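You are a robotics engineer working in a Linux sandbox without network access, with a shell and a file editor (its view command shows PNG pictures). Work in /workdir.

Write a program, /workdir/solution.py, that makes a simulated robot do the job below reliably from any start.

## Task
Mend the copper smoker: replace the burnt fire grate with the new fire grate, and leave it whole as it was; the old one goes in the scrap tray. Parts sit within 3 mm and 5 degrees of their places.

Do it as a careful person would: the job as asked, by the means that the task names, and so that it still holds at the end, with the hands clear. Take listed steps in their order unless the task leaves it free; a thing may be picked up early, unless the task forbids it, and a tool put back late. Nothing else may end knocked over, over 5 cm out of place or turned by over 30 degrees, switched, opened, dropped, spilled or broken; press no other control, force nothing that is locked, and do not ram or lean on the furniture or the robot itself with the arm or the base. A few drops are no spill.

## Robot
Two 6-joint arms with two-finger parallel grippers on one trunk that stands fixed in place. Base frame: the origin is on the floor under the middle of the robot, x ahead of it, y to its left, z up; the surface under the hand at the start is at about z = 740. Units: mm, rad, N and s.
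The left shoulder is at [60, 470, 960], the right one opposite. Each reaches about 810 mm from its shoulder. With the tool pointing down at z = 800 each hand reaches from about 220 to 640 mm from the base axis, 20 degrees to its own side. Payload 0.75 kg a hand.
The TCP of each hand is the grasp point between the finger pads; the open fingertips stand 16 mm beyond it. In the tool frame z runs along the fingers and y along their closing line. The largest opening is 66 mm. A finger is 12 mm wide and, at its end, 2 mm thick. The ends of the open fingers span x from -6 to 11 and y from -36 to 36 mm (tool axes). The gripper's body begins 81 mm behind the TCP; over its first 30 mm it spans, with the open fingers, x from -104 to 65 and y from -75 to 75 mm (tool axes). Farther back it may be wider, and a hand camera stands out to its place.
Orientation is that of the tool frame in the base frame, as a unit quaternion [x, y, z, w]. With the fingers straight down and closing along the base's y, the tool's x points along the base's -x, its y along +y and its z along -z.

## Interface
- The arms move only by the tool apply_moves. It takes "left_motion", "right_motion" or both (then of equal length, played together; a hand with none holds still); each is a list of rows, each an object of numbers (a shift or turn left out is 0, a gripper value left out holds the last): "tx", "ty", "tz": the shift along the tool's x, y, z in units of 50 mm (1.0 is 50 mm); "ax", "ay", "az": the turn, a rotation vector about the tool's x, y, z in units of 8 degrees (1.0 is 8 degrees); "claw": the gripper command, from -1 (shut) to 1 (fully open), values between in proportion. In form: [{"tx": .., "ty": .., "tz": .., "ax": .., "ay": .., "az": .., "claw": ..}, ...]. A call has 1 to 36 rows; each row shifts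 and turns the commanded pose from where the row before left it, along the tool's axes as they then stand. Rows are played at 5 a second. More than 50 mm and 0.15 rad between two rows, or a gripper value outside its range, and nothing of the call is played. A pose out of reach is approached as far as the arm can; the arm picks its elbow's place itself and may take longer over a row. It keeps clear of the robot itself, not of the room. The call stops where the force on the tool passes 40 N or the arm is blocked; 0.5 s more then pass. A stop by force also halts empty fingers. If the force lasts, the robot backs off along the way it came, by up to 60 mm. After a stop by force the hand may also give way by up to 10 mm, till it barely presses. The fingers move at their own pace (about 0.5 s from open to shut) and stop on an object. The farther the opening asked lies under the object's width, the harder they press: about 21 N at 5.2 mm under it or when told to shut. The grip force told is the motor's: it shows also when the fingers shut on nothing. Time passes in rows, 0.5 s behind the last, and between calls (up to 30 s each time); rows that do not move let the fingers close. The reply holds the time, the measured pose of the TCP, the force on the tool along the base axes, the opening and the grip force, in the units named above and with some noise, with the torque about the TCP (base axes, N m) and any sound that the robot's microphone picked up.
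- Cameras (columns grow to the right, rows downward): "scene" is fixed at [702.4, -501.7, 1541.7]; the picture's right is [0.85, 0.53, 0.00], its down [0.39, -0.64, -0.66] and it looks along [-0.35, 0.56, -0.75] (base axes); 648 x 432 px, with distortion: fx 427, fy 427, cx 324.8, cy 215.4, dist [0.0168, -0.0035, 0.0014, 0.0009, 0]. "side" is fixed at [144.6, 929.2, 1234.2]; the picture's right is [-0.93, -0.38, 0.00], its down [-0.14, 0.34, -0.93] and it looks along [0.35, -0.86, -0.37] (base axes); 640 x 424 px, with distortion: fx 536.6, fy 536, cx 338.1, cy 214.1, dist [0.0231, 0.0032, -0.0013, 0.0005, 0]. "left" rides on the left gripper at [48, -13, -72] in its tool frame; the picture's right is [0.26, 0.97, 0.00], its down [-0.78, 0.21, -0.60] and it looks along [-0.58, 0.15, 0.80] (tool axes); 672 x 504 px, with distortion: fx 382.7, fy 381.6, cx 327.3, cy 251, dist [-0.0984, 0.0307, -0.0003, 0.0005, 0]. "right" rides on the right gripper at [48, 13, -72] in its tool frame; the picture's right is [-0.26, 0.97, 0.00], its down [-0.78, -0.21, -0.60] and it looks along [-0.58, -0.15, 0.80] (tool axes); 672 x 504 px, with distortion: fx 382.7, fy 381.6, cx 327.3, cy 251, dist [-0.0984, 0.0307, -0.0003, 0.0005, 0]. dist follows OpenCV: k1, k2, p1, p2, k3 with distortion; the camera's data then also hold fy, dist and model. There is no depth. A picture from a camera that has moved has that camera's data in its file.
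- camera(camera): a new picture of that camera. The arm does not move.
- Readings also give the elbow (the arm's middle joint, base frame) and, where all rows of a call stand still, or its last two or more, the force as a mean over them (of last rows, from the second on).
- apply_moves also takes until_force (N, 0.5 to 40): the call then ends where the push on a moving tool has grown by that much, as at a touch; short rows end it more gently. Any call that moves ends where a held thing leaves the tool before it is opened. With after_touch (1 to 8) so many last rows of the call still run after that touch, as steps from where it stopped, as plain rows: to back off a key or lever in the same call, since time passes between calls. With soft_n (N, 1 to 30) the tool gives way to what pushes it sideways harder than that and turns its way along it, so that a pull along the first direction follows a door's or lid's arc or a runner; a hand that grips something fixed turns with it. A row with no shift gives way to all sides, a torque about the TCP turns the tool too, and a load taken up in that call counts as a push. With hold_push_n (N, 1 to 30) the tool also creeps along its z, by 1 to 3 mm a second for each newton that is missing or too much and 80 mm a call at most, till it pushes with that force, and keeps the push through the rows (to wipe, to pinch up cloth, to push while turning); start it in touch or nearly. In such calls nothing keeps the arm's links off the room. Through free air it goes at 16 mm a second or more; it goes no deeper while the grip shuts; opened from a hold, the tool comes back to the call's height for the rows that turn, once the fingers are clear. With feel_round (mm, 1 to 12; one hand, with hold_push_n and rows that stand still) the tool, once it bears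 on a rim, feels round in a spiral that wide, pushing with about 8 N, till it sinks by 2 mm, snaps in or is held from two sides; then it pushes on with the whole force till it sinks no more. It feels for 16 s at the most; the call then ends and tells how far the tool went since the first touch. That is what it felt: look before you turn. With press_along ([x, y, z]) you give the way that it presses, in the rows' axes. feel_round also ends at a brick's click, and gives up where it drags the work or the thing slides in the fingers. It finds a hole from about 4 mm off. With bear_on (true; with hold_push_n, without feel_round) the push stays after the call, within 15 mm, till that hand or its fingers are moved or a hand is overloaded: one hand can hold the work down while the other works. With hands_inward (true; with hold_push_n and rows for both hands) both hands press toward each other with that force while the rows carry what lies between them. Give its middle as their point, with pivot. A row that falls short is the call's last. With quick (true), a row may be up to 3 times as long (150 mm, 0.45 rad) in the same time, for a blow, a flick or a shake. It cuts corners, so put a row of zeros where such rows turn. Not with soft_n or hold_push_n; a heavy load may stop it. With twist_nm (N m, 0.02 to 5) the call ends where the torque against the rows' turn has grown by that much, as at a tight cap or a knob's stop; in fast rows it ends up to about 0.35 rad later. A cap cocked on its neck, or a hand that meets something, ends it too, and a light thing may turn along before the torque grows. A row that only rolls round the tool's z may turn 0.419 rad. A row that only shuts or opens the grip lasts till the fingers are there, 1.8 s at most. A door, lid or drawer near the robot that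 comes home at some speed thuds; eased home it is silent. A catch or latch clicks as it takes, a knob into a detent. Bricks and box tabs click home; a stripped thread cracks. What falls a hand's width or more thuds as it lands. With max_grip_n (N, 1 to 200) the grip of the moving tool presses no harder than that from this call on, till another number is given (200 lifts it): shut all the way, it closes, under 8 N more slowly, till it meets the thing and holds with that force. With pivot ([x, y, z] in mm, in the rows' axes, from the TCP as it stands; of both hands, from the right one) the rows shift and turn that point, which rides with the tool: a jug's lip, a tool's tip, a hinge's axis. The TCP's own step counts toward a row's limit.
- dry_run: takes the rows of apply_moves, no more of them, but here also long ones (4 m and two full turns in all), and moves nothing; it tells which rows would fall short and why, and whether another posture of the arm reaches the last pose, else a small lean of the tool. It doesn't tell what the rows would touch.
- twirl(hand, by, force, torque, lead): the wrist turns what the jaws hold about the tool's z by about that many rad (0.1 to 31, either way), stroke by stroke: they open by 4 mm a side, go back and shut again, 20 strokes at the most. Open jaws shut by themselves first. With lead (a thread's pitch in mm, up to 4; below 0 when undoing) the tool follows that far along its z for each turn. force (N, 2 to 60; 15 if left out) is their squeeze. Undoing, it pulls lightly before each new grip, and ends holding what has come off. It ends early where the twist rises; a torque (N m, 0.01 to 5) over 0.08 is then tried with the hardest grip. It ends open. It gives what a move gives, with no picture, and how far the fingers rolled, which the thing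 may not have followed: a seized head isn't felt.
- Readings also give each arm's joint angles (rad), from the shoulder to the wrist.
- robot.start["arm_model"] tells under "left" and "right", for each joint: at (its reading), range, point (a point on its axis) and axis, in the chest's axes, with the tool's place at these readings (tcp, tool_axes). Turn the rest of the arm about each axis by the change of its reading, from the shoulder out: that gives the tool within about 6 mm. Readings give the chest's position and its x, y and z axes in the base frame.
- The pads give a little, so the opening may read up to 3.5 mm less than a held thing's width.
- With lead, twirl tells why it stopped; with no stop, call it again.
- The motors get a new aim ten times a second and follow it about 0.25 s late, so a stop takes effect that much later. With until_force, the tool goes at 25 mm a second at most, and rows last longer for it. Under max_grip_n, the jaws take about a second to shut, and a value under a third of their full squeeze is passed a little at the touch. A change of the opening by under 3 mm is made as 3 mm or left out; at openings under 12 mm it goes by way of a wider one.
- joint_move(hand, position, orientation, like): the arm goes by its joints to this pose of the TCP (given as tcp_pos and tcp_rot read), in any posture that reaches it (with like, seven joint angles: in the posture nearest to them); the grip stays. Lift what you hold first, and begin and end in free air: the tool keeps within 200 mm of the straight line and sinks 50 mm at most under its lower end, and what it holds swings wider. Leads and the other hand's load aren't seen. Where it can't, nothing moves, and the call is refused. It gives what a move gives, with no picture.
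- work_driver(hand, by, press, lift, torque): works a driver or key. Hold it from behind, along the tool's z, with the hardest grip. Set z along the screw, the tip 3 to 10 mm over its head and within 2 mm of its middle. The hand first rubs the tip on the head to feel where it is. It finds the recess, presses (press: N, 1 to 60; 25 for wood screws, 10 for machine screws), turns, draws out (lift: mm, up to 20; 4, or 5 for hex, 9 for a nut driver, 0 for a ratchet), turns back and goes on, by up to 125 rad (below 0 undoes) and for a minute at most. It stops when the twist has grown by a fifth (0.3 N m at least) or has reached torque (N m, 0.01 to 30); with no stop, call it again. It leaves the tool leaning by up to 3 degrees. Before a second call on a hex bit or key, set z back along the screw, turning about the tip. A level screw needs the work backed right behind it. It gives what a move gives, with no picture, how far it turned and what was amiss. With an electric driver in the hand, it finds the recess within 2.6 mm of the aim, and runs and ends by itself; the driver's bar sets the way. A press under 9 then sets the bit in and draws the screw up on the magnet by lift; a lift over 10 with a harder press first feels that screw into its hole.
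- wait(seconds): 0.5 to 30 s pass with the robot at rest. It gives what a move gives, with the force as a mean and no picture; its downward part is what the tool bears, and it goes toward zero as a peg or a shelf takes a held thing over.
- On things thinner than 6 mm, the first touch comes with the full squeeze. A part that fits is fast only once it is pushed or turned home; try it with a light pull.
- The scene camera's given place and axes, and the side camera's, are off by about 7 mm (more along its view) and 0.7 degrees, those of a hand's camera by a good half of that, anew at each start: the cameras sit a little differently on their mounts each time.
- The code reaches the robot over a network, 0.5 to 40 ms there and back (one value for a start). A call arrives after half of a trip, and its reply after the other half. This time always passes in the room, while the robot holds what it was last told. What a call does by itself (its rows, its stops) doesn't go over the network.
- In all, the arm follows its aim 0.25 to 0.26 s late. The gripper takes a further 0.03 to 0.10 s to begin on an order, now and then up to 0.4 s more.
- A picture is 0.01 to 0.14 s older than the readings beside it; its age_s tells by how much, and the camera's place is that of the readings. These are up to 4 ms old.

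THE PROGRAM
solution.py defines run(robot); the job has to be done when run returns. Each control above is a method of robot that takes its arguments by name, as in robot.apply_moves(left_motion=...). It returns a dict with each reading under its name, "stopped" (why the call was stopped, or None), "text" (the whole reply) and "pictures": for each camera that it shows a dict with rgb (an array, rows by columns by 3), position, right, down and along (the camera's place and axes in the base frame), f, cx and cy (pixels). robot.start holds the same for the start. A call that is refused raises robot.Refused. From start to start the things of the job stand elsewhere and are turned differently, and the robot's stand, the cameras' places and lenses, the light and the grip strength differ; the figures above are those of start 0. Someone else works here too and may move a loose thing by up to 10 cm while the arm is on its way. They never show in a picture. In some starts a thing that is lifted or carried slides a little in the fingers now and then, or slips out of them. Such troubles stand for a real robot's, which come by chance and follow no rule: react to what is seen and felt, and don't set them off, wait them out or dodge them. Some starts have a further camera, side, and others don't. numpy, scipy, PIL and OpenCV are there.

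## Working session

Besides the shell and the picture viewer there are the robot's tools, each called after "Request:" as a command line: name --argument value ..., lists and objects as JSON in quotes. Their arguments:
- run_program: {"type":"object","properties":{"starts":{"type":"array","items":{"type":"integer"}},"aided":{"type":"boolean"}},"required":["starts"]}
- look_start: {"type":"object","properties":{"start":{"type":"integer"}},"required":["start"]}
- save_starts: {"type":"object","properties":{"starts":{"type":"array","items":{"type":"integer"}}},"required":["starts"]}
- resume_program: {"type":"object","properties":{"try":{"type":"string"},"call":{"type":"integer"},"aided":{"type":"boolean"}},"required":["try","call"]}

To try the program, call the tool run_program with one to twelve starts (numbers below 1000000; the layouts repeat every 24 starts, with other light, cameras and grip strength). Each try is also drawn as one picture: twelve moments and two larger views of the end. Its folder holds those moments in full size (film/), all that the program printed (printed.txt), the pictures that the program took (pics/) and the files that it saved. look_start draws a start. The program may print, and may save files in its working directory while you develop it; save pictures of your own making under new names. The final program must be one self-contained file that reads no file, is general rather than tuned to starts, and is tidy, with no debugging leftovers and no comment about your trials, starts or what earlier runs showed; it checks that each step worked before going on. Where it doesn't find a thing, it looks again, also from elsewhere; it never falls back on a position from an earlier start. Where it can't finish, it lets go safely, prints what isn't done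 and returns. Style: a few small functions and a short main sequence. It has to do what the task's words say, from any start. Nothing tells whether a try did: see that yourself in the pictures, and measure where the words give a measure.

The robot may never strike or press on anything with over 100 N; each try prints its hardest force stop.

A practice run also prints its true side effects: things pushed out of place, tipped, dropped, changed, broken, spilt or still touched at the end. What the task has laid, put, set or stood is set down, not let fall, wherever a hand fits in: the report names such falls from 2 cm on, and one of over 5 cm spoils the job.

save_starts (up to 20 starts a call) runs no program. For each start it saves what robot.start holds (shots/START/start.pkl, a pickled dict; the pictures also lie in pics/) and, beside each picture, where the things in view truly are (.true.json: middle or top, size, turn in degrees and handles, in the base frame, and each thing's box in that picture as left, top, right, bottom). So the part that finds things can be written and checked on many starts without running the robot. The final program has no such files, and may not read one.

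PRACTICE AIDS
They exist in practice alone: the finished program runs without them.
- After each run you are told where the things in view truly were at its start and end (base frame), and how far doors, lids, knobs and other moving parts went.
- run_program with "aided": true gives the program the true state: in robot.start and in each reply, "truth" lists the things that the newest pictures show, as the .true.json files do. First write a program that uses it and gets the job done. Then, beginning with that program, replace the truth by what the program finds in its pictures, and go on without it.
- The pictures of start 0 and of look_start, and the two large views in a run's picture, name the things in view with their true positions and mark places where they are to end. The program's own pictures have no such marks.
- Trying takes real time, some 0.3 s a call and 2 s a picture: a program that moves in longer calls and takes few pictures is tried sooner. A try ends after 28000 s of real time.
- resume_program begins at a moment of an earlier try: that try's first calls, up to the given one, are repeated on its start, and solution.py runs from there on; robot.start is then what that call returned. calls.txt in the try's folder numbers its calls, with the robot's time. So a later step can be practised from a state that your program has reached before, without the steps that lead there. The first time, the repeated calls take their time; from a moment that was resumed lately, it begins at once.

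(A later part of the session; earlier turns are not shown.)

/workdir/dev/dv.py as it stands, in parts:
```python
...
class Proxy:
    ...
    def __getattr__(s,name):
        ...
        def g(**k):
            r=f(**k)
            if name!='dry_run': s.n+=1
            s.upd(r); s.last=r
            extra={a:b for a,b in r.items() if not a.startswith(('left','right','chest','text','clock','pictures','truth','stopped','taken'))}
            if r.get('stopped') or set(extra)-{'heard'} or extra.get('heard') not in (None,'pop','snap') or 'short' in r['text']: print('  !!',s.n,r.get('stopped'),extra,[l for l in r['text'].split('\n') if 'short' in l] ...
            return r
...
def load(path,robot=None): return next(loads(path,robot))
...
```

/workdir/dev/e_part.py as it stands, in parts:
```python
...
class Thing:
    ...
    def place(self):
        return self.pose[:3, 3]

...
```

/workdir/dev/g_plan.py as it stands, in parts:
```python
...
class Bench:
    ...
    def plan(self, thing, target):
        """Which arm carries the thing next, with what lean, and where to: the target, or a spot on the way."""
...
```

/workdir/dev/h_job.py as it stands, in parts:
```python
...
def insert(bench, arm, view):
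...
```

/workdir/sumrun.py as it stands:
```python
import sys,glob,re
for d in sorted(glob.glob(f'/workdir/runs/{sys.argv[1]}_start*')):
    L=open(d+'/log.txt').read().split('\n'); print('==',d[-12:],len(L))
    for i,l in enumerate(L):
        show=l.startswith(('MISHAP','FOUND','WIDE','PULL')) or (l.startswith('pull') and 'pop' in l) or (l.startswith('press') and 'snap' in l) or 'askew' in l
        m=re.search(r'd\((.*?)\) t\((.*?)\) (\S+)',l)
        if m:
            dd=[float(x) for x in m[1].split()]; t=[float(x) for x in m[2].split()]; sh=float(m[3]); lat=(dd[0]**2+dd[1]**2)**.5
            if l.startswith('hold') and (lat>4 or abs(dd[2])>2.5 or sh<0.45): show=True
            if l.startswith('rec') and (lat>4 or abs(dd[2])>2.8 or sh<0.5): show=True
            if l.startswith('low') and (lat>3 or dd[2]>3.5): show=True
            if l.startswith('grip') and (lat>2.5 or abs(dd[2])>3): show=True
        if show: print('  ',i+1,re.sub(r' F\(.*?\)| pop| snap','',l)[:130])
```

```bash
cd /workdir; sed -i "s/'stopped','taken'))/'stopped','taken','stops so far'))/" dev/dv.py; python3 sumrun.py 024 | grep -v '^ *[0-9]* PULL' | cut -c1-150 | head -150
```

```text
== /024_start24 209
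   9 pull1 fun @416.3 137.9 961.3 d(0.8 -0.2 2.0) t(-0.2 0.0) 24.50 n64
   41 TRUTH askew fue n116 true 368.0 597.0 740.0 t0 body 416.5 139.1 740.0 t0 me 359.9 599.0 743.1
   72 grip bur @320.3 1.9 739.6 d(0.2 2.6 -0.7) t(-0.2 -0.4) 13.00 n168 
   76 low bur @437.8 -188.3 755.6 d(1.8 -0.3 3.6) t(-0.1 -0.2) 13.00 n174 
   85 grip new @637.1 41.1 747.0 d(0.9 -0.6 5.4) t(-0.1 0.0) 13.00 n196
   86 hold new @634.0 46.6 775.1 d(-0.4 -0.0 0.1) t(1.1 -1.0) 0.30 n199
   87 hold new @460.8 400.9 785.7 d(0.1 -0.7 -0.2) t(0.1 0.2) 0.30 n202
   88 low new @459.7 396.5 748.1 d(-0.3 -3.5 0.1) t(0.1 0.5) 13.00 n203
   89 low new @463.5 397.4 743.1 d(3.5 -2.6 3.6) t(-0.6 0.4) 12.60 n204
   135 MISHAP the fuel cartridge slipped out of the fingers smo
   136 rec fue @360.7 601.9 743.1 d(0.2 2.0 3.1) t(-0.0 0.0) 0.90
   137 FOUND askew fue n301  true 369.0 600.0 740.0 t0 body 415.0 140.8 740.0 t0 me 360.7 601.9 743.1
   143 MISHAP the fuel cartridge slipped out of the fingers smo
   144 rec fue @360.0 603.0 743.1 d(-1.3 0.2 3.1) t(0.0 -0.1) 0.88
   145 FOUND askew fue n317  true 368.0 601.0 740.0 t0 body 415.0 140.8 740.0 t0 me 360.0 603.0 743.1
   149 rec fue @362.9 602.5 742.0 d(2.8 -0.5 -1.1) t(0.0 -0.0) 0.34
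   150 MISHAP the fuel cartridge is no longer under the hand smo
   154 rec fue @360.7 604.9 737.8 d(0.3 2.1 -5.2) t(0.1 0.0) 0.38
   155 MISHAP the fuel cartridge is no longer under the hand smo
   205 press2.5 fun @410.9 143.7 848.8 d(-0.4 0.2 0.8) t(0.1 -0.1) 24.10 n421
== /024_start27 196
   14 pull-1 fun @375.2 128.5 960.4 d(-0.0 1.1 1.2) t(-0.3 0.3) 24.30 n69
   23 rec spa @369.9 133.2 886.1 d(-3.3 3.3 2.1) t(-0.0 -0.0) 0.67
   54 hold lin @371.5 133.4 890.4 d(2.1 -3.8 -0.0) t(0.1 0.5) 0.90 n139
   67 hold bur @371.0 135.0 871.7 d(4.2 -4.5 2.9) t(-1.7 1.5) 0.36 n165
   70 low bur @261.2 -0.3 745.3 d(1.2 -0.3 5.8) t(-0.2 0.0) 12.80 n169
   71 hold bur @257.4 4.3 750.5 d(-1.7 1.7 -3.7) t(1.3 -2.1) 0.70 n171
   72 low bur @258.2 2.9 740.9 d(-1.8 2.9 -7.1) t(0.4 -0.7) 12.80 n172
   115 low new @368.6 131.2 744.9 d(-0.1 -3.2 1.4) t(-0.1 0.5) 12.60 n262 
   116 rec smo @369.0 130.2 740.0 d(0.3 -4.2 -0.0) t(-0.0 -0.0) 0.81
   126 rec smo @369.0 130.2 740.0 d(0.0 0.0 0.0) t(0.0 0.0) 0.00
   127 WIDE smo @321.2 57.4 740.0 d(-47.8 -72.8 0.0) t(0.0 -0.0) 0.10
   192 press5.5 fun @367.8 131.0 847.8 d(-1.1 1.7 -0.2) t(0.4 -0.3) 24.30 n409
== /024_start28 116
   9 pull1 fun @382.7 154.4 957.7 d(-0.5 0.5 -0.1) t(-0.2 0.0) 23.80 n62
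   24 hold spa @381.3 500.7 783.5 d(0.3 0.0 -4.1) t(-1.1 0.1) 0.52 n95
   49 hold lin @381.5 153.4 892.6 d(2.3 -3.8 -0.8) t(-0.3 0.8) 0.87 n139
   73 hold bur @294.7 -4.1 768.6 d(1.7 -1.0 0.1) t(0.7 1.9) 0.27 n186 
   74 hold bur @441.3 -274.1 793.8 d(-1.9 -1.2 6.8) t(4.0 2.5) 0.27 n188 
   87 MISHAP the left arm has no way to [ 287.   87. 1034.] smo
   89 MISHAP the left arm has no way to [483. 400. 924.] smo
   91 MISHAP the left arm has no way to [483. 400. 924.] smo
   93 MISHAP the left arm has no way to [482. 400. 924.] smo
   95 MISHAP the left arm has no way to [483. 400. 924.] smo
   97 MISHAP the left arm has no way to [483. 400. 924.] smo
   99 MISHAP the left arm has no way to [483. 400. 924.] smo
   101 MISHAP the left arm has no way to [483. 400. 924.] smo
   103 MISHAP the left arm has no way to [482. 400. 925.] smo
   105 MISHAP the left arm has no way to [482. 400. 925.] smo
   107 MISHAP the left arm has no way to [482. 400. 924.] smo
   109 MISHAP the left arm has no way to [482. 400. 924.] smo
   111 MISHAP the left arm has no way to [483. 400. 924.] smo
   113 MISHAP the left arm has no way to [482. 400. 924.] smo
   115 MISHAP the left arm has no way to [483. 400. 924.] smo
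== /024_start29 175
   10 pull1.5 fun @322.1 141.6 960.0 d(0.5 0.4 1.3) t(-0.1 0.2) 24.30 n63
   40 low fue @301.8 563.2 741.0 d(1.8 3.2 1.5) t(-0.2 -0.4) 54.90 n121
   65 low bur @237.1 -1.5 748.0 d(-2.9 -1.5 0.0) t(0.4 0.1) 12.60 n166
   66 low bur @237.7 -2.5 740.7 d(-2.3 -2.5 1.2) t(0.3 0.3) 12.60 n167
   95 low new @316.9 145.3 842.2 d(-0.2 -0.4 3.7) t(-0.2 0.4) 12.60 n218 
   171 press5.5 fun @316.7 148.3 848.4 d(0.2 0.3 0.4) t(0.2 0.2) 24.30 n379
== /024_start30 449
   31 MISHAP the funnel top does not come off smo
   34 FOUND askew fun n94 true 373.0 154.0 849.0 t0 body 374.0 153.1 740.0 t0 me 371.8 153.2 849.2
   65 MISHAP the funnel top does not come off smo
   66 rec fun @380.6 156.9 848.0 d(3.6 5.8 0.0) t(-0.0 -0.0) 0.11
   67 WIDE fun @328.2 185.2 848.4 d(-48.8 34.1 0.4) t(-0.0 0.0) 0.68
   71 FOUND smoker fun n135  true 329.0 186.0 849.0 t0 body 329.2 184.7 740.0 t0 me 327.6 185.3 849.5
   102 MISHAP the funnel top does not come off smo
   103 rec fun @334.0 176.4 849.7 d(1.5 -7.3 1.7) t(-0.0 -0.0) 0.12
   104 WIDE fun @293.3 215.0 851.0 d(-39.2 31.2 3.0) t(0.0 0.1) 0.71
   108 FOUND smoker fun n177  true 294.0 215.0 849.0 t0 body 294.6 214.8 740.0 t0 me 293.4 215.1 850.6
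   139 MISHAP the funnel top does not come off smo
   140 rec fun @300.8 209.6 846.1 d(0.5 -6.0 -1.9) t(-0.0 0.0) 0.14
   141 WIDE fun @260.7 248.6 851.1 d(-39.6 32.9 3.1) t(-0.1 0.1) 0.72
   145 FOUND askew fun n219  true 262.0 248.0 849.0 t0 body 261.9 248.2 740.0 t0 me 261.3 248.5 849.5
   176 MISHAP the funnel top does not come off smo
   177 rec fun @265.7 240.7 848.0 d(-3.0 -6.2 0.0) t(-0.0 0.0) 0.13
   178 WIDE fun @229.0 283.8 850.5 d(-39.7 36.9 2.5) t(-0.0 0.1) 0.66
   182 FOUND askew fun n259  true 230.0 284.0 849.0 t0 body 229.9 283.2 740.0 t0 me 228.9 284.0 849.4
   213 MISHAP the funnel top does not come off smo
   214 rec fun @223.8 293.0 850.7 d(-6.1 6.1 2.7) t(0.0 0.1) 0.76
   216 FOUND askew fun n297  true 225.0 293.0 849.0 t0 body 224.9 292.2 740.0 t0 me 223.8 293.0 850.7
   247 MISHAP the funnel top does not come off smo
   250 FOUND askew fun n337  true 225.0 301.0 849.0 t0 body 224.6 299.8 740.0 t0 me 224.3 300.8 849.5
   281 MISHAP the funnel top does not come off smo
   282 rec fun @224.5 307.6 850.6 d(-0.8 4.1 2.6) t(0.1 0.1) 0.78
   284 FOUND askew fun n374  true 225.0 307.0 849.0 t0 body 225.3 306.3 740.0 t0 me 224.5 307.6 850.6
   315 MISHAP the funnel top does not come off smo
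   318 FOUND askew fun n411  true 225.0 314.0 849.0 t0 body 225.0 313.8 740.0 t0 me 224.7 314.6 849.9
   349 MISHAP the funnel top does not come off smo
   352 FOUND askew fun n448  true 225.0 321.0 849.0 t0 body 224.7 320.2 740.0 t0 me 224.2 320.9 850.7
   383 MISHAP the funnel top does not come off smo
   384 rec fun @224.8 327.5 850.9 d(0.7 2.9 2.9) t(0.1 0.1) 0.71
   386 FOUND askew fun n485  true 225.0 327.0 849.0 t0 body 225.2 327.2 740.0 t0 me 224.8 327.5 850.9
   417 MISHAP the funnel top does not come off smo
   420 FOUND askew fun n523  true 225.0 333.0 849.0 t0 body 224.6 332.2 740.0 t0 me 224.5 333.0 849.7
   423 rec spa @196.2 306.9 882.2 d(-2.9 -3.4 -1.8) t(0.0 -0.0) 0.14
   424 WIDE spa @260.6 305.0 884.0 d(61.5 -5.3 -0.0) t(0.0 -0.0) 0.40
   425 rec spa @200.5 303.8 884.0 d(1.5 -6.6 0.0) t(-0.0 -0.0) 0.22
   426 WIDE spa @266.3 324.4 882.4 d(67.3 14.1 -1.6) t(0.0 0.0) 0.43
   428 rec spa @261.3 325.8 882.3 d(-5.1 1.4 -0.1) t(-0.0 0.0) 0.44
   429 WIDE spa @459.1 343.4 883.2 d(192.8 18.9 0.8) t(0.0 0.0) 0.32
   431 MISHAP the spark screen has been moved smo
   434 rec spa @257.1 319.8 884.1 d(-4.2 -6.1 1.8) t(-0.0 0.0) 0.24
   435 WIDE spa @284.9 315.7 885.7 d(23.6 -10.2 3.3) t(-0.0 -0.0) 0.25
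   436 rec spa @258.9 327.6 885.3 d(-2.4 1.7 3.0) t(-0.0 0.0) 0.51
   437 WIDE spa @267.3 324.2 885.6 d(6.0 -1.6 3.3) t(0.0 0.0) 0.43
   439 rec spa @264.5 327.6 882.2 d(5.6 0.0 -3.1) t(-0.0 0.0) 0.15
   440 MISHAP the spark screen is no longer under the hand smo
   443 rec spa @263.8 329.6 885.7 d(4.9 2.1 0.5) t(0.0 -0.0) 0.16
   444 WIDE spa @285.1 315.8 885.7 d(26.2 -11.8 0.4) t(-0.0 0.0) 0.24
   447 rec spa @262.2 323.1 882.3 d(5.2 -5.3 -0.2) t(-0.0 -0.0) 0.16
   448 MISHAP the spark screen is no longer under the hand smo
== /024_start31 184
   9 pull1 fun @441.6 212.7 958.9 d(0.7 -0.3 1.7) t(0.4 -0.3) 24.40 n63
   11 MISHAP the funnel top slipped out of the fingers smo
   12 rec fun @340.8 397.1 741.8 d(-1.8 -3.7 1.8) t(0.0 0.0) 0.01
   13 WIDE fun @398.2 525.5 739.9 d(55.6 124.7 -0.1) t(-0.0 -0.0) 0.22
   14 rec fun @344.2 404.3 738.3 d(1.7 3.5 -1.7) t(-0.0 -0.0) 0.03
   15 WIDE fun @426.9 541.9 738.9 d(84.4 141.2 -1.1) t(0.0 -0.0) 0.34
   16 rec fun @341.7 407.6 741.7 d(-0.9 6.8 1.7) t(-0.0 0.0) 0.01
   17 WIDE fun @402.7 546.4 739.9 d(60.2 145.6 -0.1) t(-0.0 -0.0) 0.25
   18 rec fun @336.5 398.8 740.0 d(-6.1 -2.0 -0.0) t(-0.0 0.0) 0.01
   19 WIDE fun @515.2 203.9 741.1 d(172.7 -196.9 1.1) t(0.0 0.0) 0.61
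   20 rec fun @521.0 203.7 738.4 d(5.7 -0.1 -2.8) t(-0.0 -0.0) 0.29
   21 WIDE fun @548.5 201.1 738.5 d(33.3 -2.7 -2.6) t(0.0 -0.0) 0.35
   22 rec fun @520.3 209.1 741.7 d(5.1 5.2 0.5) t(-0.0 0.0) 0.18
   23 WIDE fun @677.1 270.5 741.0 d(161.9 66.6 -0.2) t(0.0 -0.0) 0.23
   24 rec fun @520.7 201.5 739.9 d(5.5 -2.4 -1.2) t(-0.0 -0.0) 0.28
   25 WIDE fun @482.2 210.5 739.9 d(-33.0 6.6 -1.2) t(-0.0 -0.0) 0.33
   26 rec fun @519.8 199.9 740.0 d(4.5 -4.0 -1.2) t(-0.0 -0.0) 0.23
   27 WIDE fun @546.0 183.0 738.4 d(30.8 -20.9 -2.8) t(0.0 0.0) 0.31
   28 MISHAP the funnel top is not to be seen smo
   29 rec fun @516.4 207.3 738.1 d(1.2 3.4 -1.9) t(-0.0 0.0) 0.18
   30 WIDE fun @491.4 232.1 739.9 d(-23.8 28.2 -0.1) t(0.0 -0.0) 0.21
   31 rec fun @519.2 202.0 741.8 d(3.9 -1.9 1.8) t(0.0 -0.0) 0.26
   32 WIDE fun @482.1 210.2 739.9 d(-33.1 6.3 -0.1) t(-0.0 -0.0) 0.42
   33 rec fun @510.5 207.3 739.9 d(-4.7 3.4 -0.1) t(-0.0 0.0) 0.22
   34 WIDE fun @537.2 186.1 741.9 d(22.0 -17.8 1.9) t(-0.0 -0.0) 0.27
   35 rec fun @518.2 203.9 741.7 d(2.9 0.0 1.7) t(0.0 -0.0) 0.30
   36 WIDE fun @538.9 201.6 739.9 d(23.7 -2.2 -0.1) t(-0.0 -0.0) 0.35
   37 rec fun @521.6 209.5 738.0 d(6.4 5.6 -2.0) t(-0.0 0.0) 0.18
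   38 WIDE fun @673.8 167.1 739.8 d(158.6 -36.7 -0.2) t(-0.0 0.0) 0.21
   39 rec fun @519.4 203.5 741.6 d(4.1 -0.4 1.6) t(0.0 -0.0) 0.25
   40 WIDE fun @665.5 169.8 740.1 d(150.3 -34.0 0.1) t(0.0 0.0) 0.23
   41 rec fun @512.2 206.4 738.3 d(-3.1 2.5 -1.7) t(-0.0 0.0) 0.28
   42 WIDE fun @504.2 209.0 738.1 d(-11.0 5.1 -1.9) t(-0.0 0.0) 0.33
   43 rec fun @518.7 203.8 741.7 d(3.5 -0.1 1.7) t(0.0 -0.0) 0.30
```

```bash
cd /workdir; head -60 runs/024_start30/log.txt | cut -c1-140; ls runs/024_start30 | head -30
```

```text
CK 52 smo
PLAN left 0 [360. 360. 740.] fun
rec fun @371.8 152.7 848.6 d(-0.2 0.2 0.6) t(0.0 0.0) 0.73
 + smo @371.2 152.8 740.0 d(-0.8 0.3 0.0) t(0.0 0.0) 0.42
rec fun @371.5 152.6 849.1 d(-0.3 -0.1 0.5) t(0.0 0.1) 0.78
 + smo @371.2 152.8 740.0 d(0.0 0.0 -0.0) t(0.0 0.0) 0.00
grip fun @372.5 152.0 851.0 d(0.9 -0.6 1.9) t(-0.1 0.3) 24.20 F(1.6 0.3 -0.6) n64 pop
pull0.5 fun @375.2 149.7 960.9 d(0.3 0.3 0.3) t(0.3 -0.1) 24.20 F(1.7 -1.6 -4.1) n65 
pull1 fun @375.0 149.7 961.1 d(0.1 0.3 0.5) t(0.3 -0.1) 24.20 F(-0.2 -0.6 -5.2) n66 
pull1.5 fun @375.1 149.9 962.8 d(0.2 0.5 2.2) t(0.3 -0.1) 24.20 F(-1.5 2.1 -6.0) n67 
pull2 fun @375.0 149.9 963.3 d(0.1 0.5 2.7) t(0.3 -0.1) 24.20 F(-1.9 2.0 -6.6) n68 
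pull2.5 fun @375.1 149.3 963.4 d(0.2 -0.1 2.8) t(0.2 -0.3) 24.20 F(5.1 -4.9 -2.2) n69 
pull3 fun @375.3 149.4 963.8 d(0.4 -0.0 3.2) t(0.3 -0.3) 24.20 F(-1.2 0.2 -5.7) n70 
pull-1 fun @375.2 150.5 959.8 d(0.3 1.1 -0.8) t(0.3 -0.1) 24.20 F(-2.2 2.2 3.7) n71 
pull0.5 fun @375.0 150.4 960.3 d(0.1 1.0 -0.3) t(0.1 -0.1) 24.20 F(0.3 1.2 -6.3) n72 
pull1 fun @375.3 149.8 962.4 d(0.4 0.4 1.8) t(0.2 -0.2) 24.20 F(0.5 0.8 -5.0) n73 
pull1.5 fun @375.3 149.8 962.8 d(0.4 0.4 2.2) t(0.3 -0.2) 24.20 F(-1.4 1.0 -6.2) n74 
pull2 fun @375.1 150.0 963.7 d(0.2 0.6 3.1) t(0.1 -0.1) 24.20 F(-1.7 2.3 -6.0) n75 
pull2.5 fun @375.5 149.4 964.1 d(0.6 -0.0 3.5) t(0.3 -0.3) 24.20 F(6.5 -5.6 -0.6) n76 
pull3 fun @375.5 149.4 964.3 d(0.6 -0.0 3.7) t(0.5 -0.3) 24.20 F(3.5 -2.9 -3.6) n77 
pull-1 fun @374.9 150.5 959.8 d(-0.0 1.1 -0.8) t(0.3 -0.1) 24.20 F(1.2 -3.0 7.2) n78 
PULL4 fun @374.5 150.6 962.6 d(-0.5 1.2 2.0) t(-0.1 0.2) 24.20 F(-7.6 8.1 -4.2) n79 
PULL8 fun @373.7 149.5 967.3 d(-1.2 0.1 6.7) t(0.0 0.4) 24.20 F(-0.3 2.2 -6.2) n80 
PULL12 fun @374.0 150.3 969.1 d(-0.9 0.9 8.5) t(-0.1 0.5) 24.20 F(-0.9 1.2 -5.5) n81 
PULL16 fun @374.4 150.9 972.2 d(-0.5 1.5 11.5) t(-0.3 0.5) 24.20 F(0.4 -0.1 -6.2) n82 
PULL20 fun @373.5 149.6 975.0 d(-1.4 0.2 14.3) t(-0.3 0.5) 24.20 F(0.1 1.0 -7.0) n83 
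PULL24 fun @374.6 149.7 980.0 d(-0.3 0.2 19.3) t(-0.2 0.6) 24.20 F(-0.4 -0.2 -6.6) n84 
PULL28 fun @374.8 150.3 982.8 d(-0.1 0.8 22.1) t(-0.3 0.6) 24.20 F(0.6 0.0 -6.0) n85 
PULL32 fun @373.7 149.3 986.0 d(-1.2 -0.1 25.3) t(-0.3 0.6) 24.20 F(0.4 -0.6 -6.9) n86 
PULL0 fun @374.9 150.3 959.6 d(0.0 0.9 -1.0) t(0.1 0.3) 24.20 F(1.7 -0.9 5.9) n87 
MISHAP the funnel top does not come off smo
rec fun @371.8 153.2 849.2 d(-0.1 -0.3 1.2) t(0.0 0.0) 0.72
 + smo @376.1 148.4 740.0 d(4.9 -4.4 0.0) t(0.0 -0.0) 0.33
FOUND askew fun F(0.9 -1.2 -3.9) n94 snap true 373.0 154.0 849.0 t0 body 374.0 153.1 740.0 t0 me 371.8 153.2 849.2
CK 94 smo
PLAN left 0 [300. 340. 740.] fun
rec fun @372.0 153.0 849.2 d(0.3 -0.2 -0.0) t(0.0 0.0) 0.74
 + smo @376.1 148.4 740.0 d(0.0 0.0 -0.0) t(0.0 0.0) 0.00
rec fun @371.9 153.0 850.3 d(-0.2 0.1 1.1) t(0.1 0.1) 0.68
 + smo @376.1 148.4 740.0 d(0.0 0.0 -0.0) t(0.0 0.0) 0.00
grip fun @372.1 152.7 850.6 d(0.2 -0.3 0.3) t(-0.1 0.1) 24.00 F(2.7 -1.6 -0.7) n103 snap
pull0.5 fun @374.7 149.8 962.2 d(0.1 0.1 0.1) t(-0.1 0.1) 24.00 F(-0.3 -0.6 -2.8) n104 
pull1 fun @375.2 149.6 962.5 d(0.6 -0.1 0.4) t(-0.1 0.1) 24.00 F(-0.3 0.2 -3.2) n105 
pull1.5 fun @375.4 149.5 962.8 d(0.8 -0.2 0.7) t(-0.1 0.1) 24.00 F(-1.4 1.6 -4.5) n106 
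pull2 fun @375.2 149.7 963.1 d(0.6 -0.0 1.0) t(-0.1 0.1) 24.00 F(-4.2 3.7 -5.5) n107 
pull2.5 fun @375.7 149.1 964.0 d(1.1 -0.6 1.9) t(-0.0 -0.0) 24.00 F(4.2 -5.0 -0.7) n108 
pull3 fun @375.9 149.1 964.2 d(1.3 -0.6 2.1) t(0.1 -0.1) 24.00 F(3.6 -4.3 -1.4) n109 
pull-1 fun @375.5 149.5 963.8 d(0.8 -0.2 1.7) t(-0.1 0.1) 24.00 F(-4.8 3.3 8.3) n110 
pull0.5 fun @375.5 149.5 964.0 d(0.8 -0.2 1.9) t(-0.1 0.1) 24.00 F(-0.5 0.3 -6.5) n111 
pull1 fun @375.7 149.5 964.1 d(1.0 -0.2 2.0) t(-0.1 0.1) 24.00 F(4.8 -4.4 -3.7) n112 
pull1.5 fun @375.7 149.5 964.3 d(1.1 -0.2 2.2) t(-0.1 -0.1) 24.00 F(-1.6 2.0 -9.0) n113 
pull2 fun @375.8 149.4 964.4 d(1.2 -0.3 2.3) t(-0.1 -0.1) 24.00 F(4.2 -3.6 -7.9) n114 
pull2.5 fun @375.7 149.4 964.4 d(1.1 -0.3 2.3) t(-0.0 -0.2) 24.00 F(-0.9 2.0 -10.6) n115 
pull3 fun @375.6 149.3 964.7 d(1.0 -0.4 2.6) t(0.1 -0.1) 24.00 F(1.0 -0.5 -10.6) n116 
pull-1 fun @375.5 149.3 964.4 d(0.9 -0.4 2.3) t(0.1 -0.2) 24.00 F(-1.2 0.1 14.5) n117 
PULL4 fun @375.0 149.2 964.4 d(0.4 -0.5 2.3) t(0.1 -0.0) 24.00 F(-3.8 5.9 -0.1) n118 
PULL8 fun @373.7 150.1 966.3 d(-1.0 0.4 4.2) t(-0.5 0.6) 24.00 F(-5.6 6.0 -11.4) n119 
PULL12 fun @373.2 149.9 969.2 d(-1.4 0.2 7.1) t(-0.7 0.8) 24.00 F(-3.9 3.6 -11.7) n120 
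PULL16 fun @374.4 150.2 972.5 d(-0.2 0.5 10.4) t(-0.5 0.6) 23.80 F(-3.8 3.3 -11.9) n121 
PULL20 fun @373.7 149.5 975.0 d(-1.0 -0.2 12.9) t(-0.7 0.8) 23.80 F(-0.5 1.8 -11.8) n122 
FITS.pkl
LOG.pkl
calls.txt
ck135.pkl
ck177.pkl
ck219.pkl
ck259.pkl
ck297.pkl
ck337.pkl
ck374.pkl
ck411.pkl
ck448.pkl
ck485.pkl
ck52.pkl
ck523.pkl
ck531.pkl
ck539.pkl
ck94.pkl
film
film.png
log.txt
pics
printed.txt
solution.py
survey2.pkl
```

```bash
cd /workdir; grep -v -E '^(rec|WIDE| \+)' runs/024_start31/log.txt | cut -c1-150 | head -60; cut -c1-200 runs/024_start31/printed.txt | grep -v 'stops so far' | head -40; sed -n 60,75p runs/024_start31/calls.txt | cut -c1-200
```

```text
CK 52 smo
PLAN left 0 [340. 400. 740.] fun
grip fun @437.5 216.0 847.3 d(0.1 1.0 -1.1) t(0.2 0.1) 24.40 F(-2.1 0.7 3.4) n61 
pull0.5 fun @441.4 213.0 957.8 d(0.5 -0.0 0.7) t(0.1 -0.1) 24.40 F(-1.5 0.7 -4.5) n62 
pull1 fun @441.6 212.7 958.9 d(0.7 -0.3 1.7) t(0.4 -0.3) 24.40 F(-2.6 1.2 -5.0) n63 pop
hold fun @436.6 215.5 922.2 d(-0.6 -1.1 0.3) t(0.8 -0.2) 0.62 F(-2.8 2.7 -7.9) n66 pop
MISHAP the funnel top slipped out of the fingers smo
MISHAP the funnel top is not to be seen smo
MISHAP the funnel top is not to be seen smo
MISHAP the funnel top is not to be seen smo
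FOUND table fun F(-12.6 3.7 -3.6) n133 popthud true 424.0 562.0 695.0 t118 body 442.8 211.7 740.0 t0 me 477.3 209.9 740.0
CK 133 smo
PLAN left 18 [340. 400. 740.] spa
grip spa @437.5 215.0 883.8 d(0.3 0.3 -0.3) t(0.1 -0.3) 12.40 F(-0.2 1.0 9.0) n140 popthud
hold spa @436.5 215.2 908.8 d(-0.2 -0.1 -0.2) t(0.2 -0.3) 0.84 F(-0.3 1.1 -6.2) n143 popthud
hold spa @341.0 400.1 787.2 d(-0.2 -0.0 -0.1) t(0.1 0.1) 0.77 F(1.9 -1.4 4.4) n145 popthud
low spa @339.3 399.6 747.9 d(-0.7 -0.4 -0.1) t(0.2 0.2) 12.40 F(2.2 -0.8 4.4) n146 popthud
low spa @343.1 397.2 739.9 d(3.1 -2.8 0.4) t(-0.5 0.4) 12.40 F(-3.0 0.1 3.1) n147 popthud
TRUTH table spa F(-1.0 -1.1 -7.4) n152 popthud true 351.0 395.0 740.0 t0 body 442.8 211.7 740.0 t0 me 343.1 397.2 739.6
CK 152 smo
PLAN left 0 [280. 300. 740.] fue
grip fue @438.2 213.7 767.3 d(1.4 -1.2 3.2) t(0.0 0.1) 54.40 F(-7.0 5.4 0.1) n162 popthud
hold fue @437.2 215.5 896.7 d(-1.9 1.6 -3.3) t(0.3 -0.5) 0.70 F(-1.6 1.3 -6.7) n165 popthud
hold fue @279.0 299.9 785.0 d(-1.1 0.2 0.2) t(0.2 0.0) 0.72 F(1.5 -0.6 5.0) n167 popthud
low fue @283.6 302.6 749.4 d(3.6 2.6 1.4) t(-0.5 -0.4) 54.40 F(2.5 0.0 4.4) n168 popthud
low fue @282.9 300.8 741.6 d(2.9 0.8 2.1) t(-0.5 -0.1) 54.40 F(1.3 -0.2 4.7) n169 popthud
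TRUTH table fue F(2.7 -3.2 -4.4) n174 popthud true 290.0 298.0 740.0 t0 body 442.8 211.7 740.0 t0 me 284.0 301.2 741.8
CK 174 smo
PLAN left 0 [380. 520. 740.] lin
grip lin @435.2 213.2 762.0 d(-1.3 -1.1 -1.9) t(0.4 0.4) 2.40 F(-2.5 -0.1 4.3) n181 popthud
hold lin @436.6 211.3 892.9 d(2.3 -2.5 1.2) t(-0.3 0.8) 0.91 F(-0.4 0.4 -7.8) n184 popthud
hold lin @383.8 517.2 779.0 d(-0.8 -0.0 -11.9) t(-2.0 -0.2) 0.10 F(1.5 -5.1 12.3) n186 popthud
MISHAP the left arm was stopped in row 8 (left hand): the force on the tool passed its limit at 40 N (the readings are from after the stop) smo
hold lin @382.5 510.9 768.9 d(-12.3 -1.3 -12.9) t(1.2 0.3) 0.14 F(2.6 -0.6 5.7) n189 popthud
hold lin @380.8 516.5 785.0 d(-0.2 0.1 0.1) t(-0.1 0.2) 0.06 F(-8.2 -3.2 5.9) n191 popthud
MISHAP the left arm was stopped in row 6 (left hand): the force on the tool passed its limit at 48 N (the readings are from after the stop) smo
hold lin @382.7 514.1 767.2 d(-13.1 -1.2 -12.5) t(0.8 -0.2) 0.10 F(2.2 -1.4 6.5) n194 popthud
hold lin @362.3 516.6 772.1 d(-16.6 -2.8 -11.7) t(6.7 1.0) 0.13 F(-7.5 -1.5 2.6) n196 popthud
MISHAP the left arm was stopped in row 7 (left hand): the force on the tool passed its limit at 43 N (the readings are from after the stop) smo
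hold lin @382.6 515.3 775.3 d(-12.4 -2.1 -12.6) t(1.1 0.2) 0.14 F(5.9 -0.1 6.2) n200 popthud
hold lin @380.3 520.9 785.3 d(0.7 0.1 -0.0) t(-0.2 -0.3) 0.05 F(-8.7 -1.5 3.3) n202 popthud
MISHAP the left arm was stopped in row 7 (left hand): the force on the tool passed its limit at 40 N (the readings are from after the stop) smo
hold lin @381.6 512.3 774.2 d(-15.7 -2.7 -12.9) t(2.5 0.7) 0.18 F(6.4 -1.3 5.1) n206 popthud
hold lin @361.3 516.8 774.5 d(-17.8 -3.0 -9.6) t(6.7 1.2) 0.12 F(-9.0 -1.7 2.8) n208 popthud
MISHAP the left arm was stopped in row 8 (left hand): the force on the tool passed its limit at 40 N (the readings are from after the stop) smo
hold lin @381.1 512.6 775.4 d(-16.9 -2.5 -12.2) t(3.3 0.5) 0.18 F(6.1 -0.4 4.5) n212 popthud
hold lin @362.7 517.3 772.4 d(-16.7 -2.8 -11.5) t(6.9 1.1) 0.14 F(-8.4 -1.8 0.0) n214 popthud
MISHAP the left arm was stopped in row 8 (left hand): the force on the tool passed its limit at 40 N (the readings are from after the stop) smo
hold lin @382.2 514.6 774.1 d(-17.8 -2.3 -12.3) t(2.8 0.2) 0.19 F(5.8 0.0 4.3) n218 popthud
hold lin @383.2 521.8 772.8 d(2.5 0.3 -11.9) t(-2.2 -0.4) 0.09 F(-9.0 -1.2 1.2) n220 popthud
MISHAP the left arm was stopped in row 8 (left hand): the force on the tool passed its limit at 40 N (the readings are from after the stop) smo
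hold lin @381.8 514.0 779.1 d(-15.6 -1.8 -7.5) t(2.4 0.6) 0.17 F(5.1 -1.0 3.5) n224 popthud
hold lin @361.8 516.4 774.2 d(-16.5 -2.6 -11.0) t(7.5 1.3) 0.16 F(-9.4 -1.6 0.9) n226 popthud
low lin @397.0 516.4 768.4 d(17.0 -3.6 20.4) t(-3.7 -0.7) 9.20 F(-5.4 -11.0 36.2) n227 popthud
hold lin @381.9 514.1 766.0 d(-13.1 -1.5 -12.0) t(2.6 0.1) 0.23 F(-1.5 -1.2 -5.2) n229 popthud
low lin @397.4 514.8 767.7 d(17.4 -5.2 19.7) t(-3.7 -0.2) 8.80 F(-6.7 -11.3 33.8) n230 popthud
hold lin @381.6 512.6 764.9 d(-13.7 -1.6 -12.0) t(2.7 0.6) 0.23 F(-1.1 -1.4 -6.4) n232 popthud
MISHAP the liner slipped out of the fingers smo
MISHAP the liner is not to be seen smo
MISHAP the liner is not to be seen smo
  !! 67 stopped in row 26 (left hand): the held thing left the tool; the commanded pose is now the measured one {'heard': 'thud'} []
Mishap: the funnel top slipped out of the fingers
Mishap: the funnel top is not to be seen
Mishap: the funnel top is not to be seen
Mishap: the funnel top is not to be seen
Mishap: the left arm was stopped in row 8 (left hand): the force on the tool passed its limit at 40 N (the readings are from after the stop)
Mishap: the left arm was stopped in row 6 (left hand): the force on the tool passed its limit at 48 N (the readings are from after the stop)
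Mishap: the left arm was stopped in row 7 (left hand): the force on the tool passed its limit at 43 N (the readings are from after the stop)
Mishap: the left arm was stopped in row 7 (left hand): the force on the tool passed its limit at 40 N (the readings are from after the stop)
Mishap: the left arm was stopped in row 8 (left hand): the force on the tool passed its limit at 40 N (the readings are from after the stop)
Mishap: the left arm was stopped in row 8 (left hand): the force on the tool passed its limit at 40 N (the readings are from after the stop)
Mishap: the left arm was stopped in row 8 (left hand): the force on the tool passed its limit at 40 N (the readings are from after the stop)
Mishap: the liner slipped out of the fingers
Mishap: the liner is not to be seen
Mishap: the liner is not to be seen
Mishap: the liner is not to be seen
left to do: (<e_part.Thing object at 0x7fef75cc4550>, 'tray')
60 150.2 s apply_moves
61 151.8 s apply_moves
62 152.9 s apply_moves
63 154.1 s apply_moves
64 156.2 s apply_moves
65 159.6 s apply_moves
66 159.6 s camera
67 166.1 s apply_moves
68 167.6 s apply_moves
69 169.8 s apply_moves
70 171.1 s apply_moves
71 171.9 s joint_move
72 173.4 s apply_moves
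73 173.4 s camera
74 176.6 s apply_moves
75 176.6 s camera
```

View /workdir/runs/024_start31/film.png

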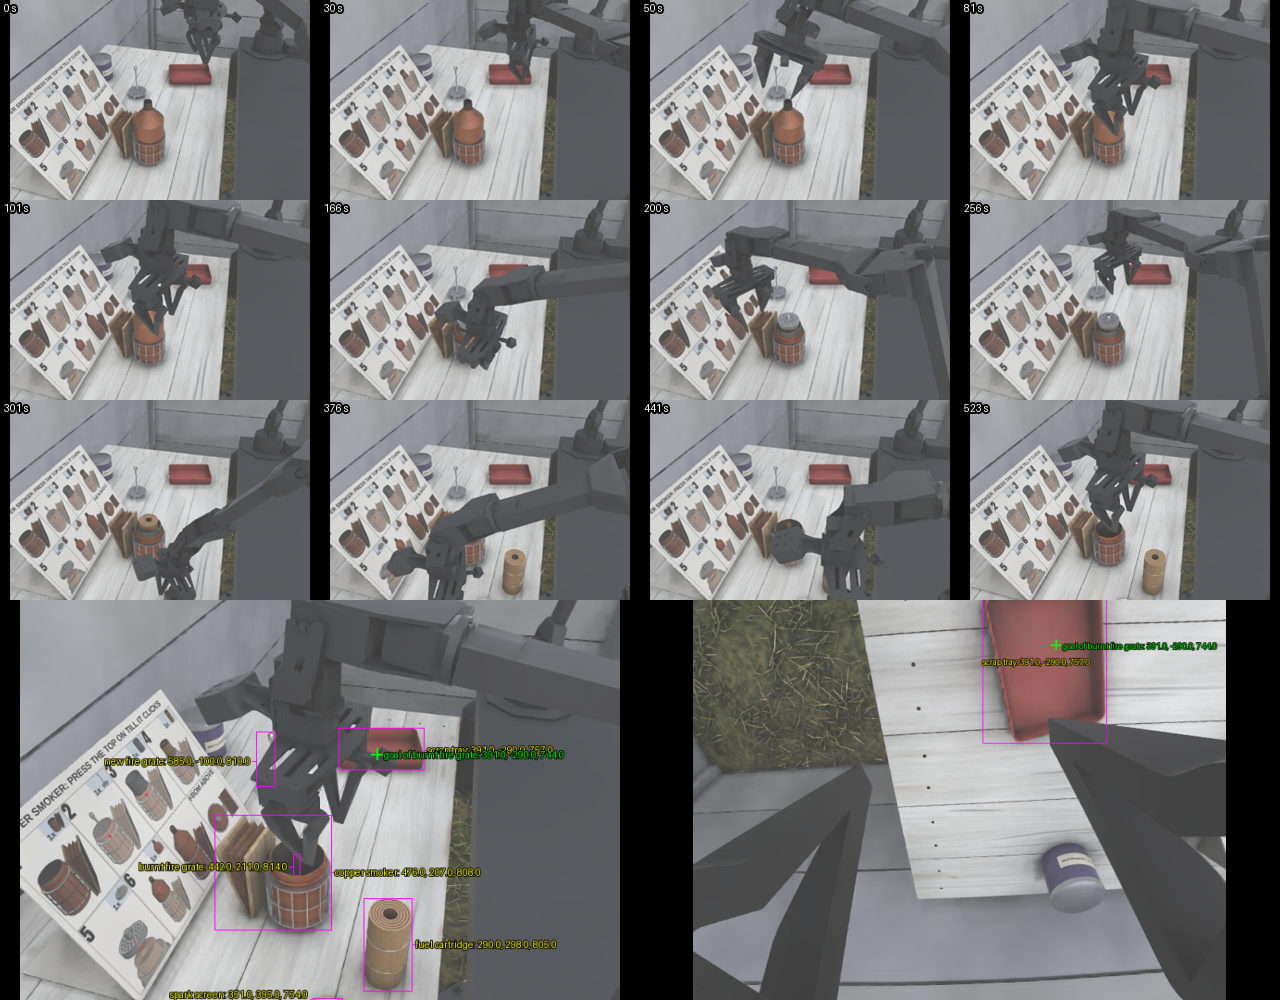

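```bash
cd /workdir; sed -n 76,90p runs/024_start28/log.txt | cut -c1-150; ls runs/024_start28/*.pkl; cat > /tmp/t.py <<'E'
import sys; sys.path.insert(0,'/workdir/dev')
from h_job import *
from dv import *
import glob
f=sorted(glob.glob('/workdir/runs/024_start28/ck*.pkl'),key=lambda s:int(s.split('ck')[-1][:-4]))[-1]
n,truth,(b,_)=load(f)
print(n,[(t.name,t.place.round(),t.site) for t in b.things],b.marks.round(), b.tray[:3,3])
print([(a.chain.shoulder,a.chain.range) for a in b.arms][0])
arm=b.arms[0]
print(b.plan(b.new,'smoker'))
E
python3 /tmp/t.py | cut -c1-400 | head -60
```

```text
low bur @444.5 -269.9 753.6 d(0.5 2.1 1.6) t(-0.2 -0.2) 12.80 F(2.4 1.5 4.4) n189 
low bur @444.9 -272.2 744.7 d(0.9 -0.2 1.2) t(-0.5 0.0) 12.80 F(0.1 1.1 3.9) n190 
rec bur @445.9 -274.2 743.3 d(1.0 -2.0 -1.4) t(-0.0 -0.0) 0.60
tray 0.36 bur @444.0 -272.0 744.0 d(0.0 0.0 0.0) t(0.0 0.0) 0.32
TRUTH tray bur F(4.9 2.8 -4.6) n195  true 439.0 -275.0 744.0 t0 body 372.5 157.4 740.0 t0 me 445.9 -274.2 743.3
CK 195 smo
PLAN left 12 [380. 157. 744.] new
rec new @432.0 -3.6 740.7 d(1.1 -1.4 0.7) t(-0.0 -0.0) 0.78
rec new @431.8 -3.6 738.6 d(-0.2 -0.0 -2.1) t(-0.0 -0.0) 0.78
grip new @431.4 -4.0 738.7 d(-0.4 -0.4 0.1) t(0.1 0.0) 12.80 F(1.4 -3.3 -0.4) n207 pop
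hold new @432.2 -5.3 784.5 d(0.6 0.7 0.0) t(-0.2 -0.2) 0.76 F(-1.5 1.3 -6.1) n210 pop
MISHAP the left arm has no way to [ 287.   87. 1034.] smo
hold new @432.5 -5.6 785.6 d(0.0 0.0 0.0) t(-0.2 -0.1) 0.78 F(-3.8 4.6 -2.9) n212 pop
MISHAP the left arm has no way to [483. 400. 924.] smo
hold new @432.7 -5.7 785.9 d(-0.1 -0.0 0.1) t(-0.2 -0.1) 0.76 F(-8.3 10.5 -4.0) n214 pop
runs/024_start28/FITS.pkl
runs/024_start28/LOG.pkl
runs/024_start28/ck102.pkl
runs/024_start28/ck128.pkl
runs/024_start28/ck148.pkl
runs/024_start28/ck167.pkl
runs/024_start28/ck195.pkl
runs/024_start28/ck52.pkl
runs/024_start28/ck74.pkl
runs/024_start28/survey2.pkl
195 [("smoker's body", array([380., 157., 740.]), 'smoker'), ('burnt grate', array([ 446., -274.,  743.]), 'tray'), ('new grate', array([431.,  -2., 740.]), 'table'), ('liner', array([279., 281., 739.]), 'table'), ('fuel cartridge', array([321., 601., 741.]), 'table'), ('spark screen', array([380., 500., 740.]), 'table'), ('funnel top', array([339., 360., 739.]), 'table')] [[ 582.  567.  756.]
 [ 583.  559.  757.]
 [ 591.  566.  768.]
 [ 597.  565.  777.]
 [ 600.  401.  763.]
 [ 594.  396.  758.]
 [ 594.  396.  758.]
 [ 599.  391.  762.]
 [ 621.  397.  804.]
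 [ 604.  390.  771.]
 [ 610.  390.  781.]
 [ 614.  390.  788.]
 [ 594.  384.  755.]
 [ 600.  383.  761.]
 [ 661.  389.  868.]
 [ 658.  386.  866.]
 [ 633.  378.  821.]
 [ 633.  377.  817.]
 [ 598.  367.  760.]
 [ 634.  373.  821.]
 [ 634.  373.  821.]
 [ 634.  367.  820.]
 [ 638.  366.  822.]
 [ 627.  363.  807.]
 [ 634.  360.  819.]
 [ 622.  350.  799.]
 [ 691.  368.  918.]
 [ 697.  366.  928.]
 [ 656.  351.  860.]
 [ 697.  360.  929.]
 [ 697.  360.  929.]
 [ 666.  346.  872.]
 [ 661.  343.  862.]
 [ 657.  342.  857.]
 [ 664.  343.  868.]
 [ 655.  338.  854.]
 [ 659.  337.  858.]
 [ 662.  335.  861.]
 [ 660.  333.  860.]
 [ 658.  330.  858.]
 [ 658.  331.  858.]
 [ 669.  334.  878.]
 [ 665.  332.  871.]
 [ 657.  329.  857.]
 [ 660.  328.  860.]
 [ 627.  312.  800.]
 [ 626.  312.  800.]
 [ 626.  312.  800.]
 [ 661.  325.  862.]
 [ 657.  322.  855.]
 [ 669.  328.  882.]
 [ 671.  326.  881.]
 [ 659.  320.  857.]
 [ 686.  331.  905.]
 [ 661.  318.  860.]
 [ 690.  331.  914.]
 [ 694.  331.  919.]
 [ 662.  315.  862.]
 [ 701.  331.  931.]
 [ 661.  312.  860.]
```

```bash
cd /workdir; sed -n 128,162p runs/024_start24/log.txt | cut -c1-150; grep -v 'stops so far' runs/024_start24/printed.txt | cut -c1-200; grep -c . runs/024_start24/printed.txt; grep -h 'left the tool' runs/*/printed.txt | cut -c1-200; grep -h 'grip fue' runs/0*/log.txt | cut -c1-120
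```

```text
 + smo @411.6 143.3 740.0 d(-1.1 0.4 0.0) t(-0.0 -0.0) 0.98
TRUTH smoker lin F(8.9 -9.9 0.1) n284  true 415.0 142.0 764.0 t0 body 415.0 140.8 740.0 t0 me 410.9 143.9 765.9
CK 284 smo
PLAN left 0 [412. 143. 764.] fue
rec fue @360.0 599.1 742.8 d(0.2 0.1 -0.3) t(0.1 -0.0) 0.88
rec fue @359.9 599.3 742.3 d(-0.2 0.2 -0.5) t(0.0 -0.0) 0.82
grip fue @359.6 599.2 742.5 d(-0.3 -0.1 0.2) t(0.3 0.1) 54.40 F(-2.9 -1.2 1.8) n294 
MISHAP the fuel cartridge slipped out of the fingers smo
rec fue @360.7 601.9 743.1 d(0.2 2.0 3.1) t(-0.0 0.0) 0.90
FOUND askew fue F(9.4 3.1 -0.7) n301  true 369.0 600.0 740.0 t0 body 415.0 140.8 740.0 t0 me 360.7 601.9 743.1
CK 301 smo
PLAN left 0 [412. 143. 764.] fue
rec fue @360.7 602.3 742.7 d(0.0 0.4 -0.3) t(0.0 -0.0) 0.91
rec fue @360.9 602.1 742.2 d(0.2 -0.1 -0.5) t(-0.0 0.1) 0.81
grip fue @361.7 602.7 743.0 d(0.8 0.6 0.8) t(-0.2 -0.0) 54.70 F(2.7 1.3 0.3) n310 
MISHAP the fuel cartridge slipped out of the fingers smo
rec fue @360.0 603.0 743.1 d(-1.3 0.2 3.1) t(0.0 -0.1) 0.88
FOUND askew fue F(8.6 3.3 -0.3) n317  true 368.0 601.0 740.0 t0 body 415.0 140.8 740.0 t0 me 360.0 603.0 743.1
CK 317 smo
PLAN left 0 [412. 143. 764.] fue
rec fue @360.1 603.0 743.1 d(0.1 -0.0 -0.0) t(-0.0 -0.0) 0.88
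rec fue @362.9 602.5 742.0 d(2.8 -0.5 -1.1) t(0.0 -0.0) 0.34
MISHAP the fuel cartridge is no longer under the hand smo
CK 323 smo
PLAN left 0 [412. 143. 764.] fue
rec fue @360.4 602.9 742.9 d(0.3 -0.1 -0.2) t(0.0 -0.1) 0.89
rec fue @360.7 604.9 737.8 d(0.3 2.1 -5.2) t(0.1 0.0) 0.38
MISHAP the fuel cartridge is no longer under the hand smo
CK 329 smo
PLAN left 0 [412. 143. 764.] fue
rec fue @360.2 603.0 742.9 d(-0.2 0.2 -0.0) t(0.0 -0.0) 0.90
rec fue @360.4 603.0 742.2 d(0.2 -0.1 -0.7) t(-0.0 0.0) 0.82
grip fue @360.4 602.9 741.0 d(-0.0 -0.1 -1.2) t(-0.3 -0.1) 54.40 F(1.7 1.2 5.4) n336 
hold fue @360.1 602.7 785.8 d(-0.5 -0.0 1.0) t(0.3 0.0) 0.74 F(-0.7 0.6 -6.4) n339 
hold fue @321.6 75.5 901.9 d(0.7 -0.2 -0.7) t(-0.6 -0.3) 0.73 F(-7.7 12.2 -6.5) n342 
  !! 295 stopped in row 8 (left hand): the held thing left the tool; the commanded pose is now the measured one {} []
Mishap: the fuel cartridge slipped out of the fingers
  !! 311 stopped in row 8 (left hand): the held thing left the tool; the commanded pose is now the measured one {} []
Mishap: the fuel cartridge slipped out of the fingers
Mishap: the fuel cartridge is no longer under the hand
Mishap: the fuel cartridge is no longer under the hand
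left to do: None
7
  !! 114 stopped in row 7 (left hand): the held thing left the tool; the commanded pose is now the measured one {} []
d_arm.Trouble: the left arm was stopped: stopped in row 7 (left hand): the held thing left the tool; the commanded pose is now the measured one
  !! 295 stopped in row 8 (left hand): the held thing left the tool; the commanded pose is now the measured one {} []
  !! 311 stopped in row 8 (left hand): the held thing left the tool; the commanded pose is now the measured one {} []
  !! 67 stopped in row 26 (left hand): the held thing left the tool; the commanded pose is now the measured one {'heard': 'thud'} []
  !! 233 stopped in row 7 (left hand): the held thing left the tool; the commanded pose is now the measured one {'stops so far': '7, the hardest at 48 N'} []
grip fue @435.8 295.5 764.2 d(-1.1 0.6 -1.4) t(0.2 0.0) 53.00 F(-1.8 0.6 3.5) n102 pop
grip fue @260.7 298.3 740.9 d(0.2 -0.2 -0.2) t(-0.1 0.1) 53.00 F(-0.2 -0.0 2.8) n277 
grip fue @412.8 140.9 766.0 d(1.1 -1.1 0.5) t(-0.2 0.2) 54.70 F(5.1 -4.4 -0.8) n111 pop
grip fue @329.9 147.5 764.3 d(-0.4 0.4 0.5) t(0.2 -0.2) 54.00 F(-4.6 5.3 -0.0) n110 pop
grip fue @370.6 132.3 763.0 d(-1.0 0.9 -2.3) t(0.2 -0.1) 54.40 F(-0.7 0.8 3.4) n99 pop
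grip fue @366.2 162.9 763.9 d(-0.4 -0.6 0.1) t(-0.0 0.0) 53.20 F(7.2 -6.7 -0.6) n109 pop
grip fue @333.2 147.9 763.3 d(0.6 0.1 -0.4) t(-0.3 -0.3) 54.00 F(1.8 -1.1 6.1) n105 pop
grip fue @263.7 297.8 740.1 d(2.8 -1.7 0.2) t(-0.5 0.2) 54.00 F(-3.7 2.2 1.2) n282 
grip fue @411.6 142.1 764.4 d(-0.6 0.5 -0.9) t(0.2 -0.2) 54.40 F(-1.2 0.8 5.2) n103 pop
grip fue @359.6 599.2 742.5 d(-0.3 -0.1 0.2) t(0.3 0.1) 54.40 F(-2.9 -1.2 1.8) n294 
grip fue @361.7 602.7 743.0 d(0.8 0.6 0.8) t(-0.2 -0.0) 54.70 F(2.7 1.3 0.3) n310 
grip fue @360.4 602.9 741.0 d(-0.0 -0.1 -1.2) t(-0.3 -0.1) 54.40 F(1.7 1.2 5.4) n336 
grip fue @370.7 132.0 765.6 d(0.6 -1.1 0.3) t(-0.2 0.1) 54.40 F(-2.7 3.1 2.7) n116 pop
grip fue @260.8 280.2 741.3 d(-0.2 0.2 -0.2) t(0.0 -0.1) 54.40 F(-0.8 0.4 6.9) n325 
grip fue @379.1 155.9 764.9 d(0.1 -1.2 1.0) t(0.1 0.1) 52.80 F(5.3 -5.4 0.5) n115 pop
grip fue @319.8 143.5 766.0 d(0.5 -1.4 0.6) t(-0.1 0.2) 54.60 F(3.1 -3.6 -0.6) n113 pop
grip fue @299.9 562.5 741.9 d(-0.8 -0.4 0.1) t(0.4 -0.1) 54.60 F(4.9 1.7 -0.5) n277 
grip fue @438.2 213.7 767.3 d(1.4 -1.2 3.2) t(0.0 0.1) 54.40 F(-7.0 5.4 0.1) n162 popthud
```

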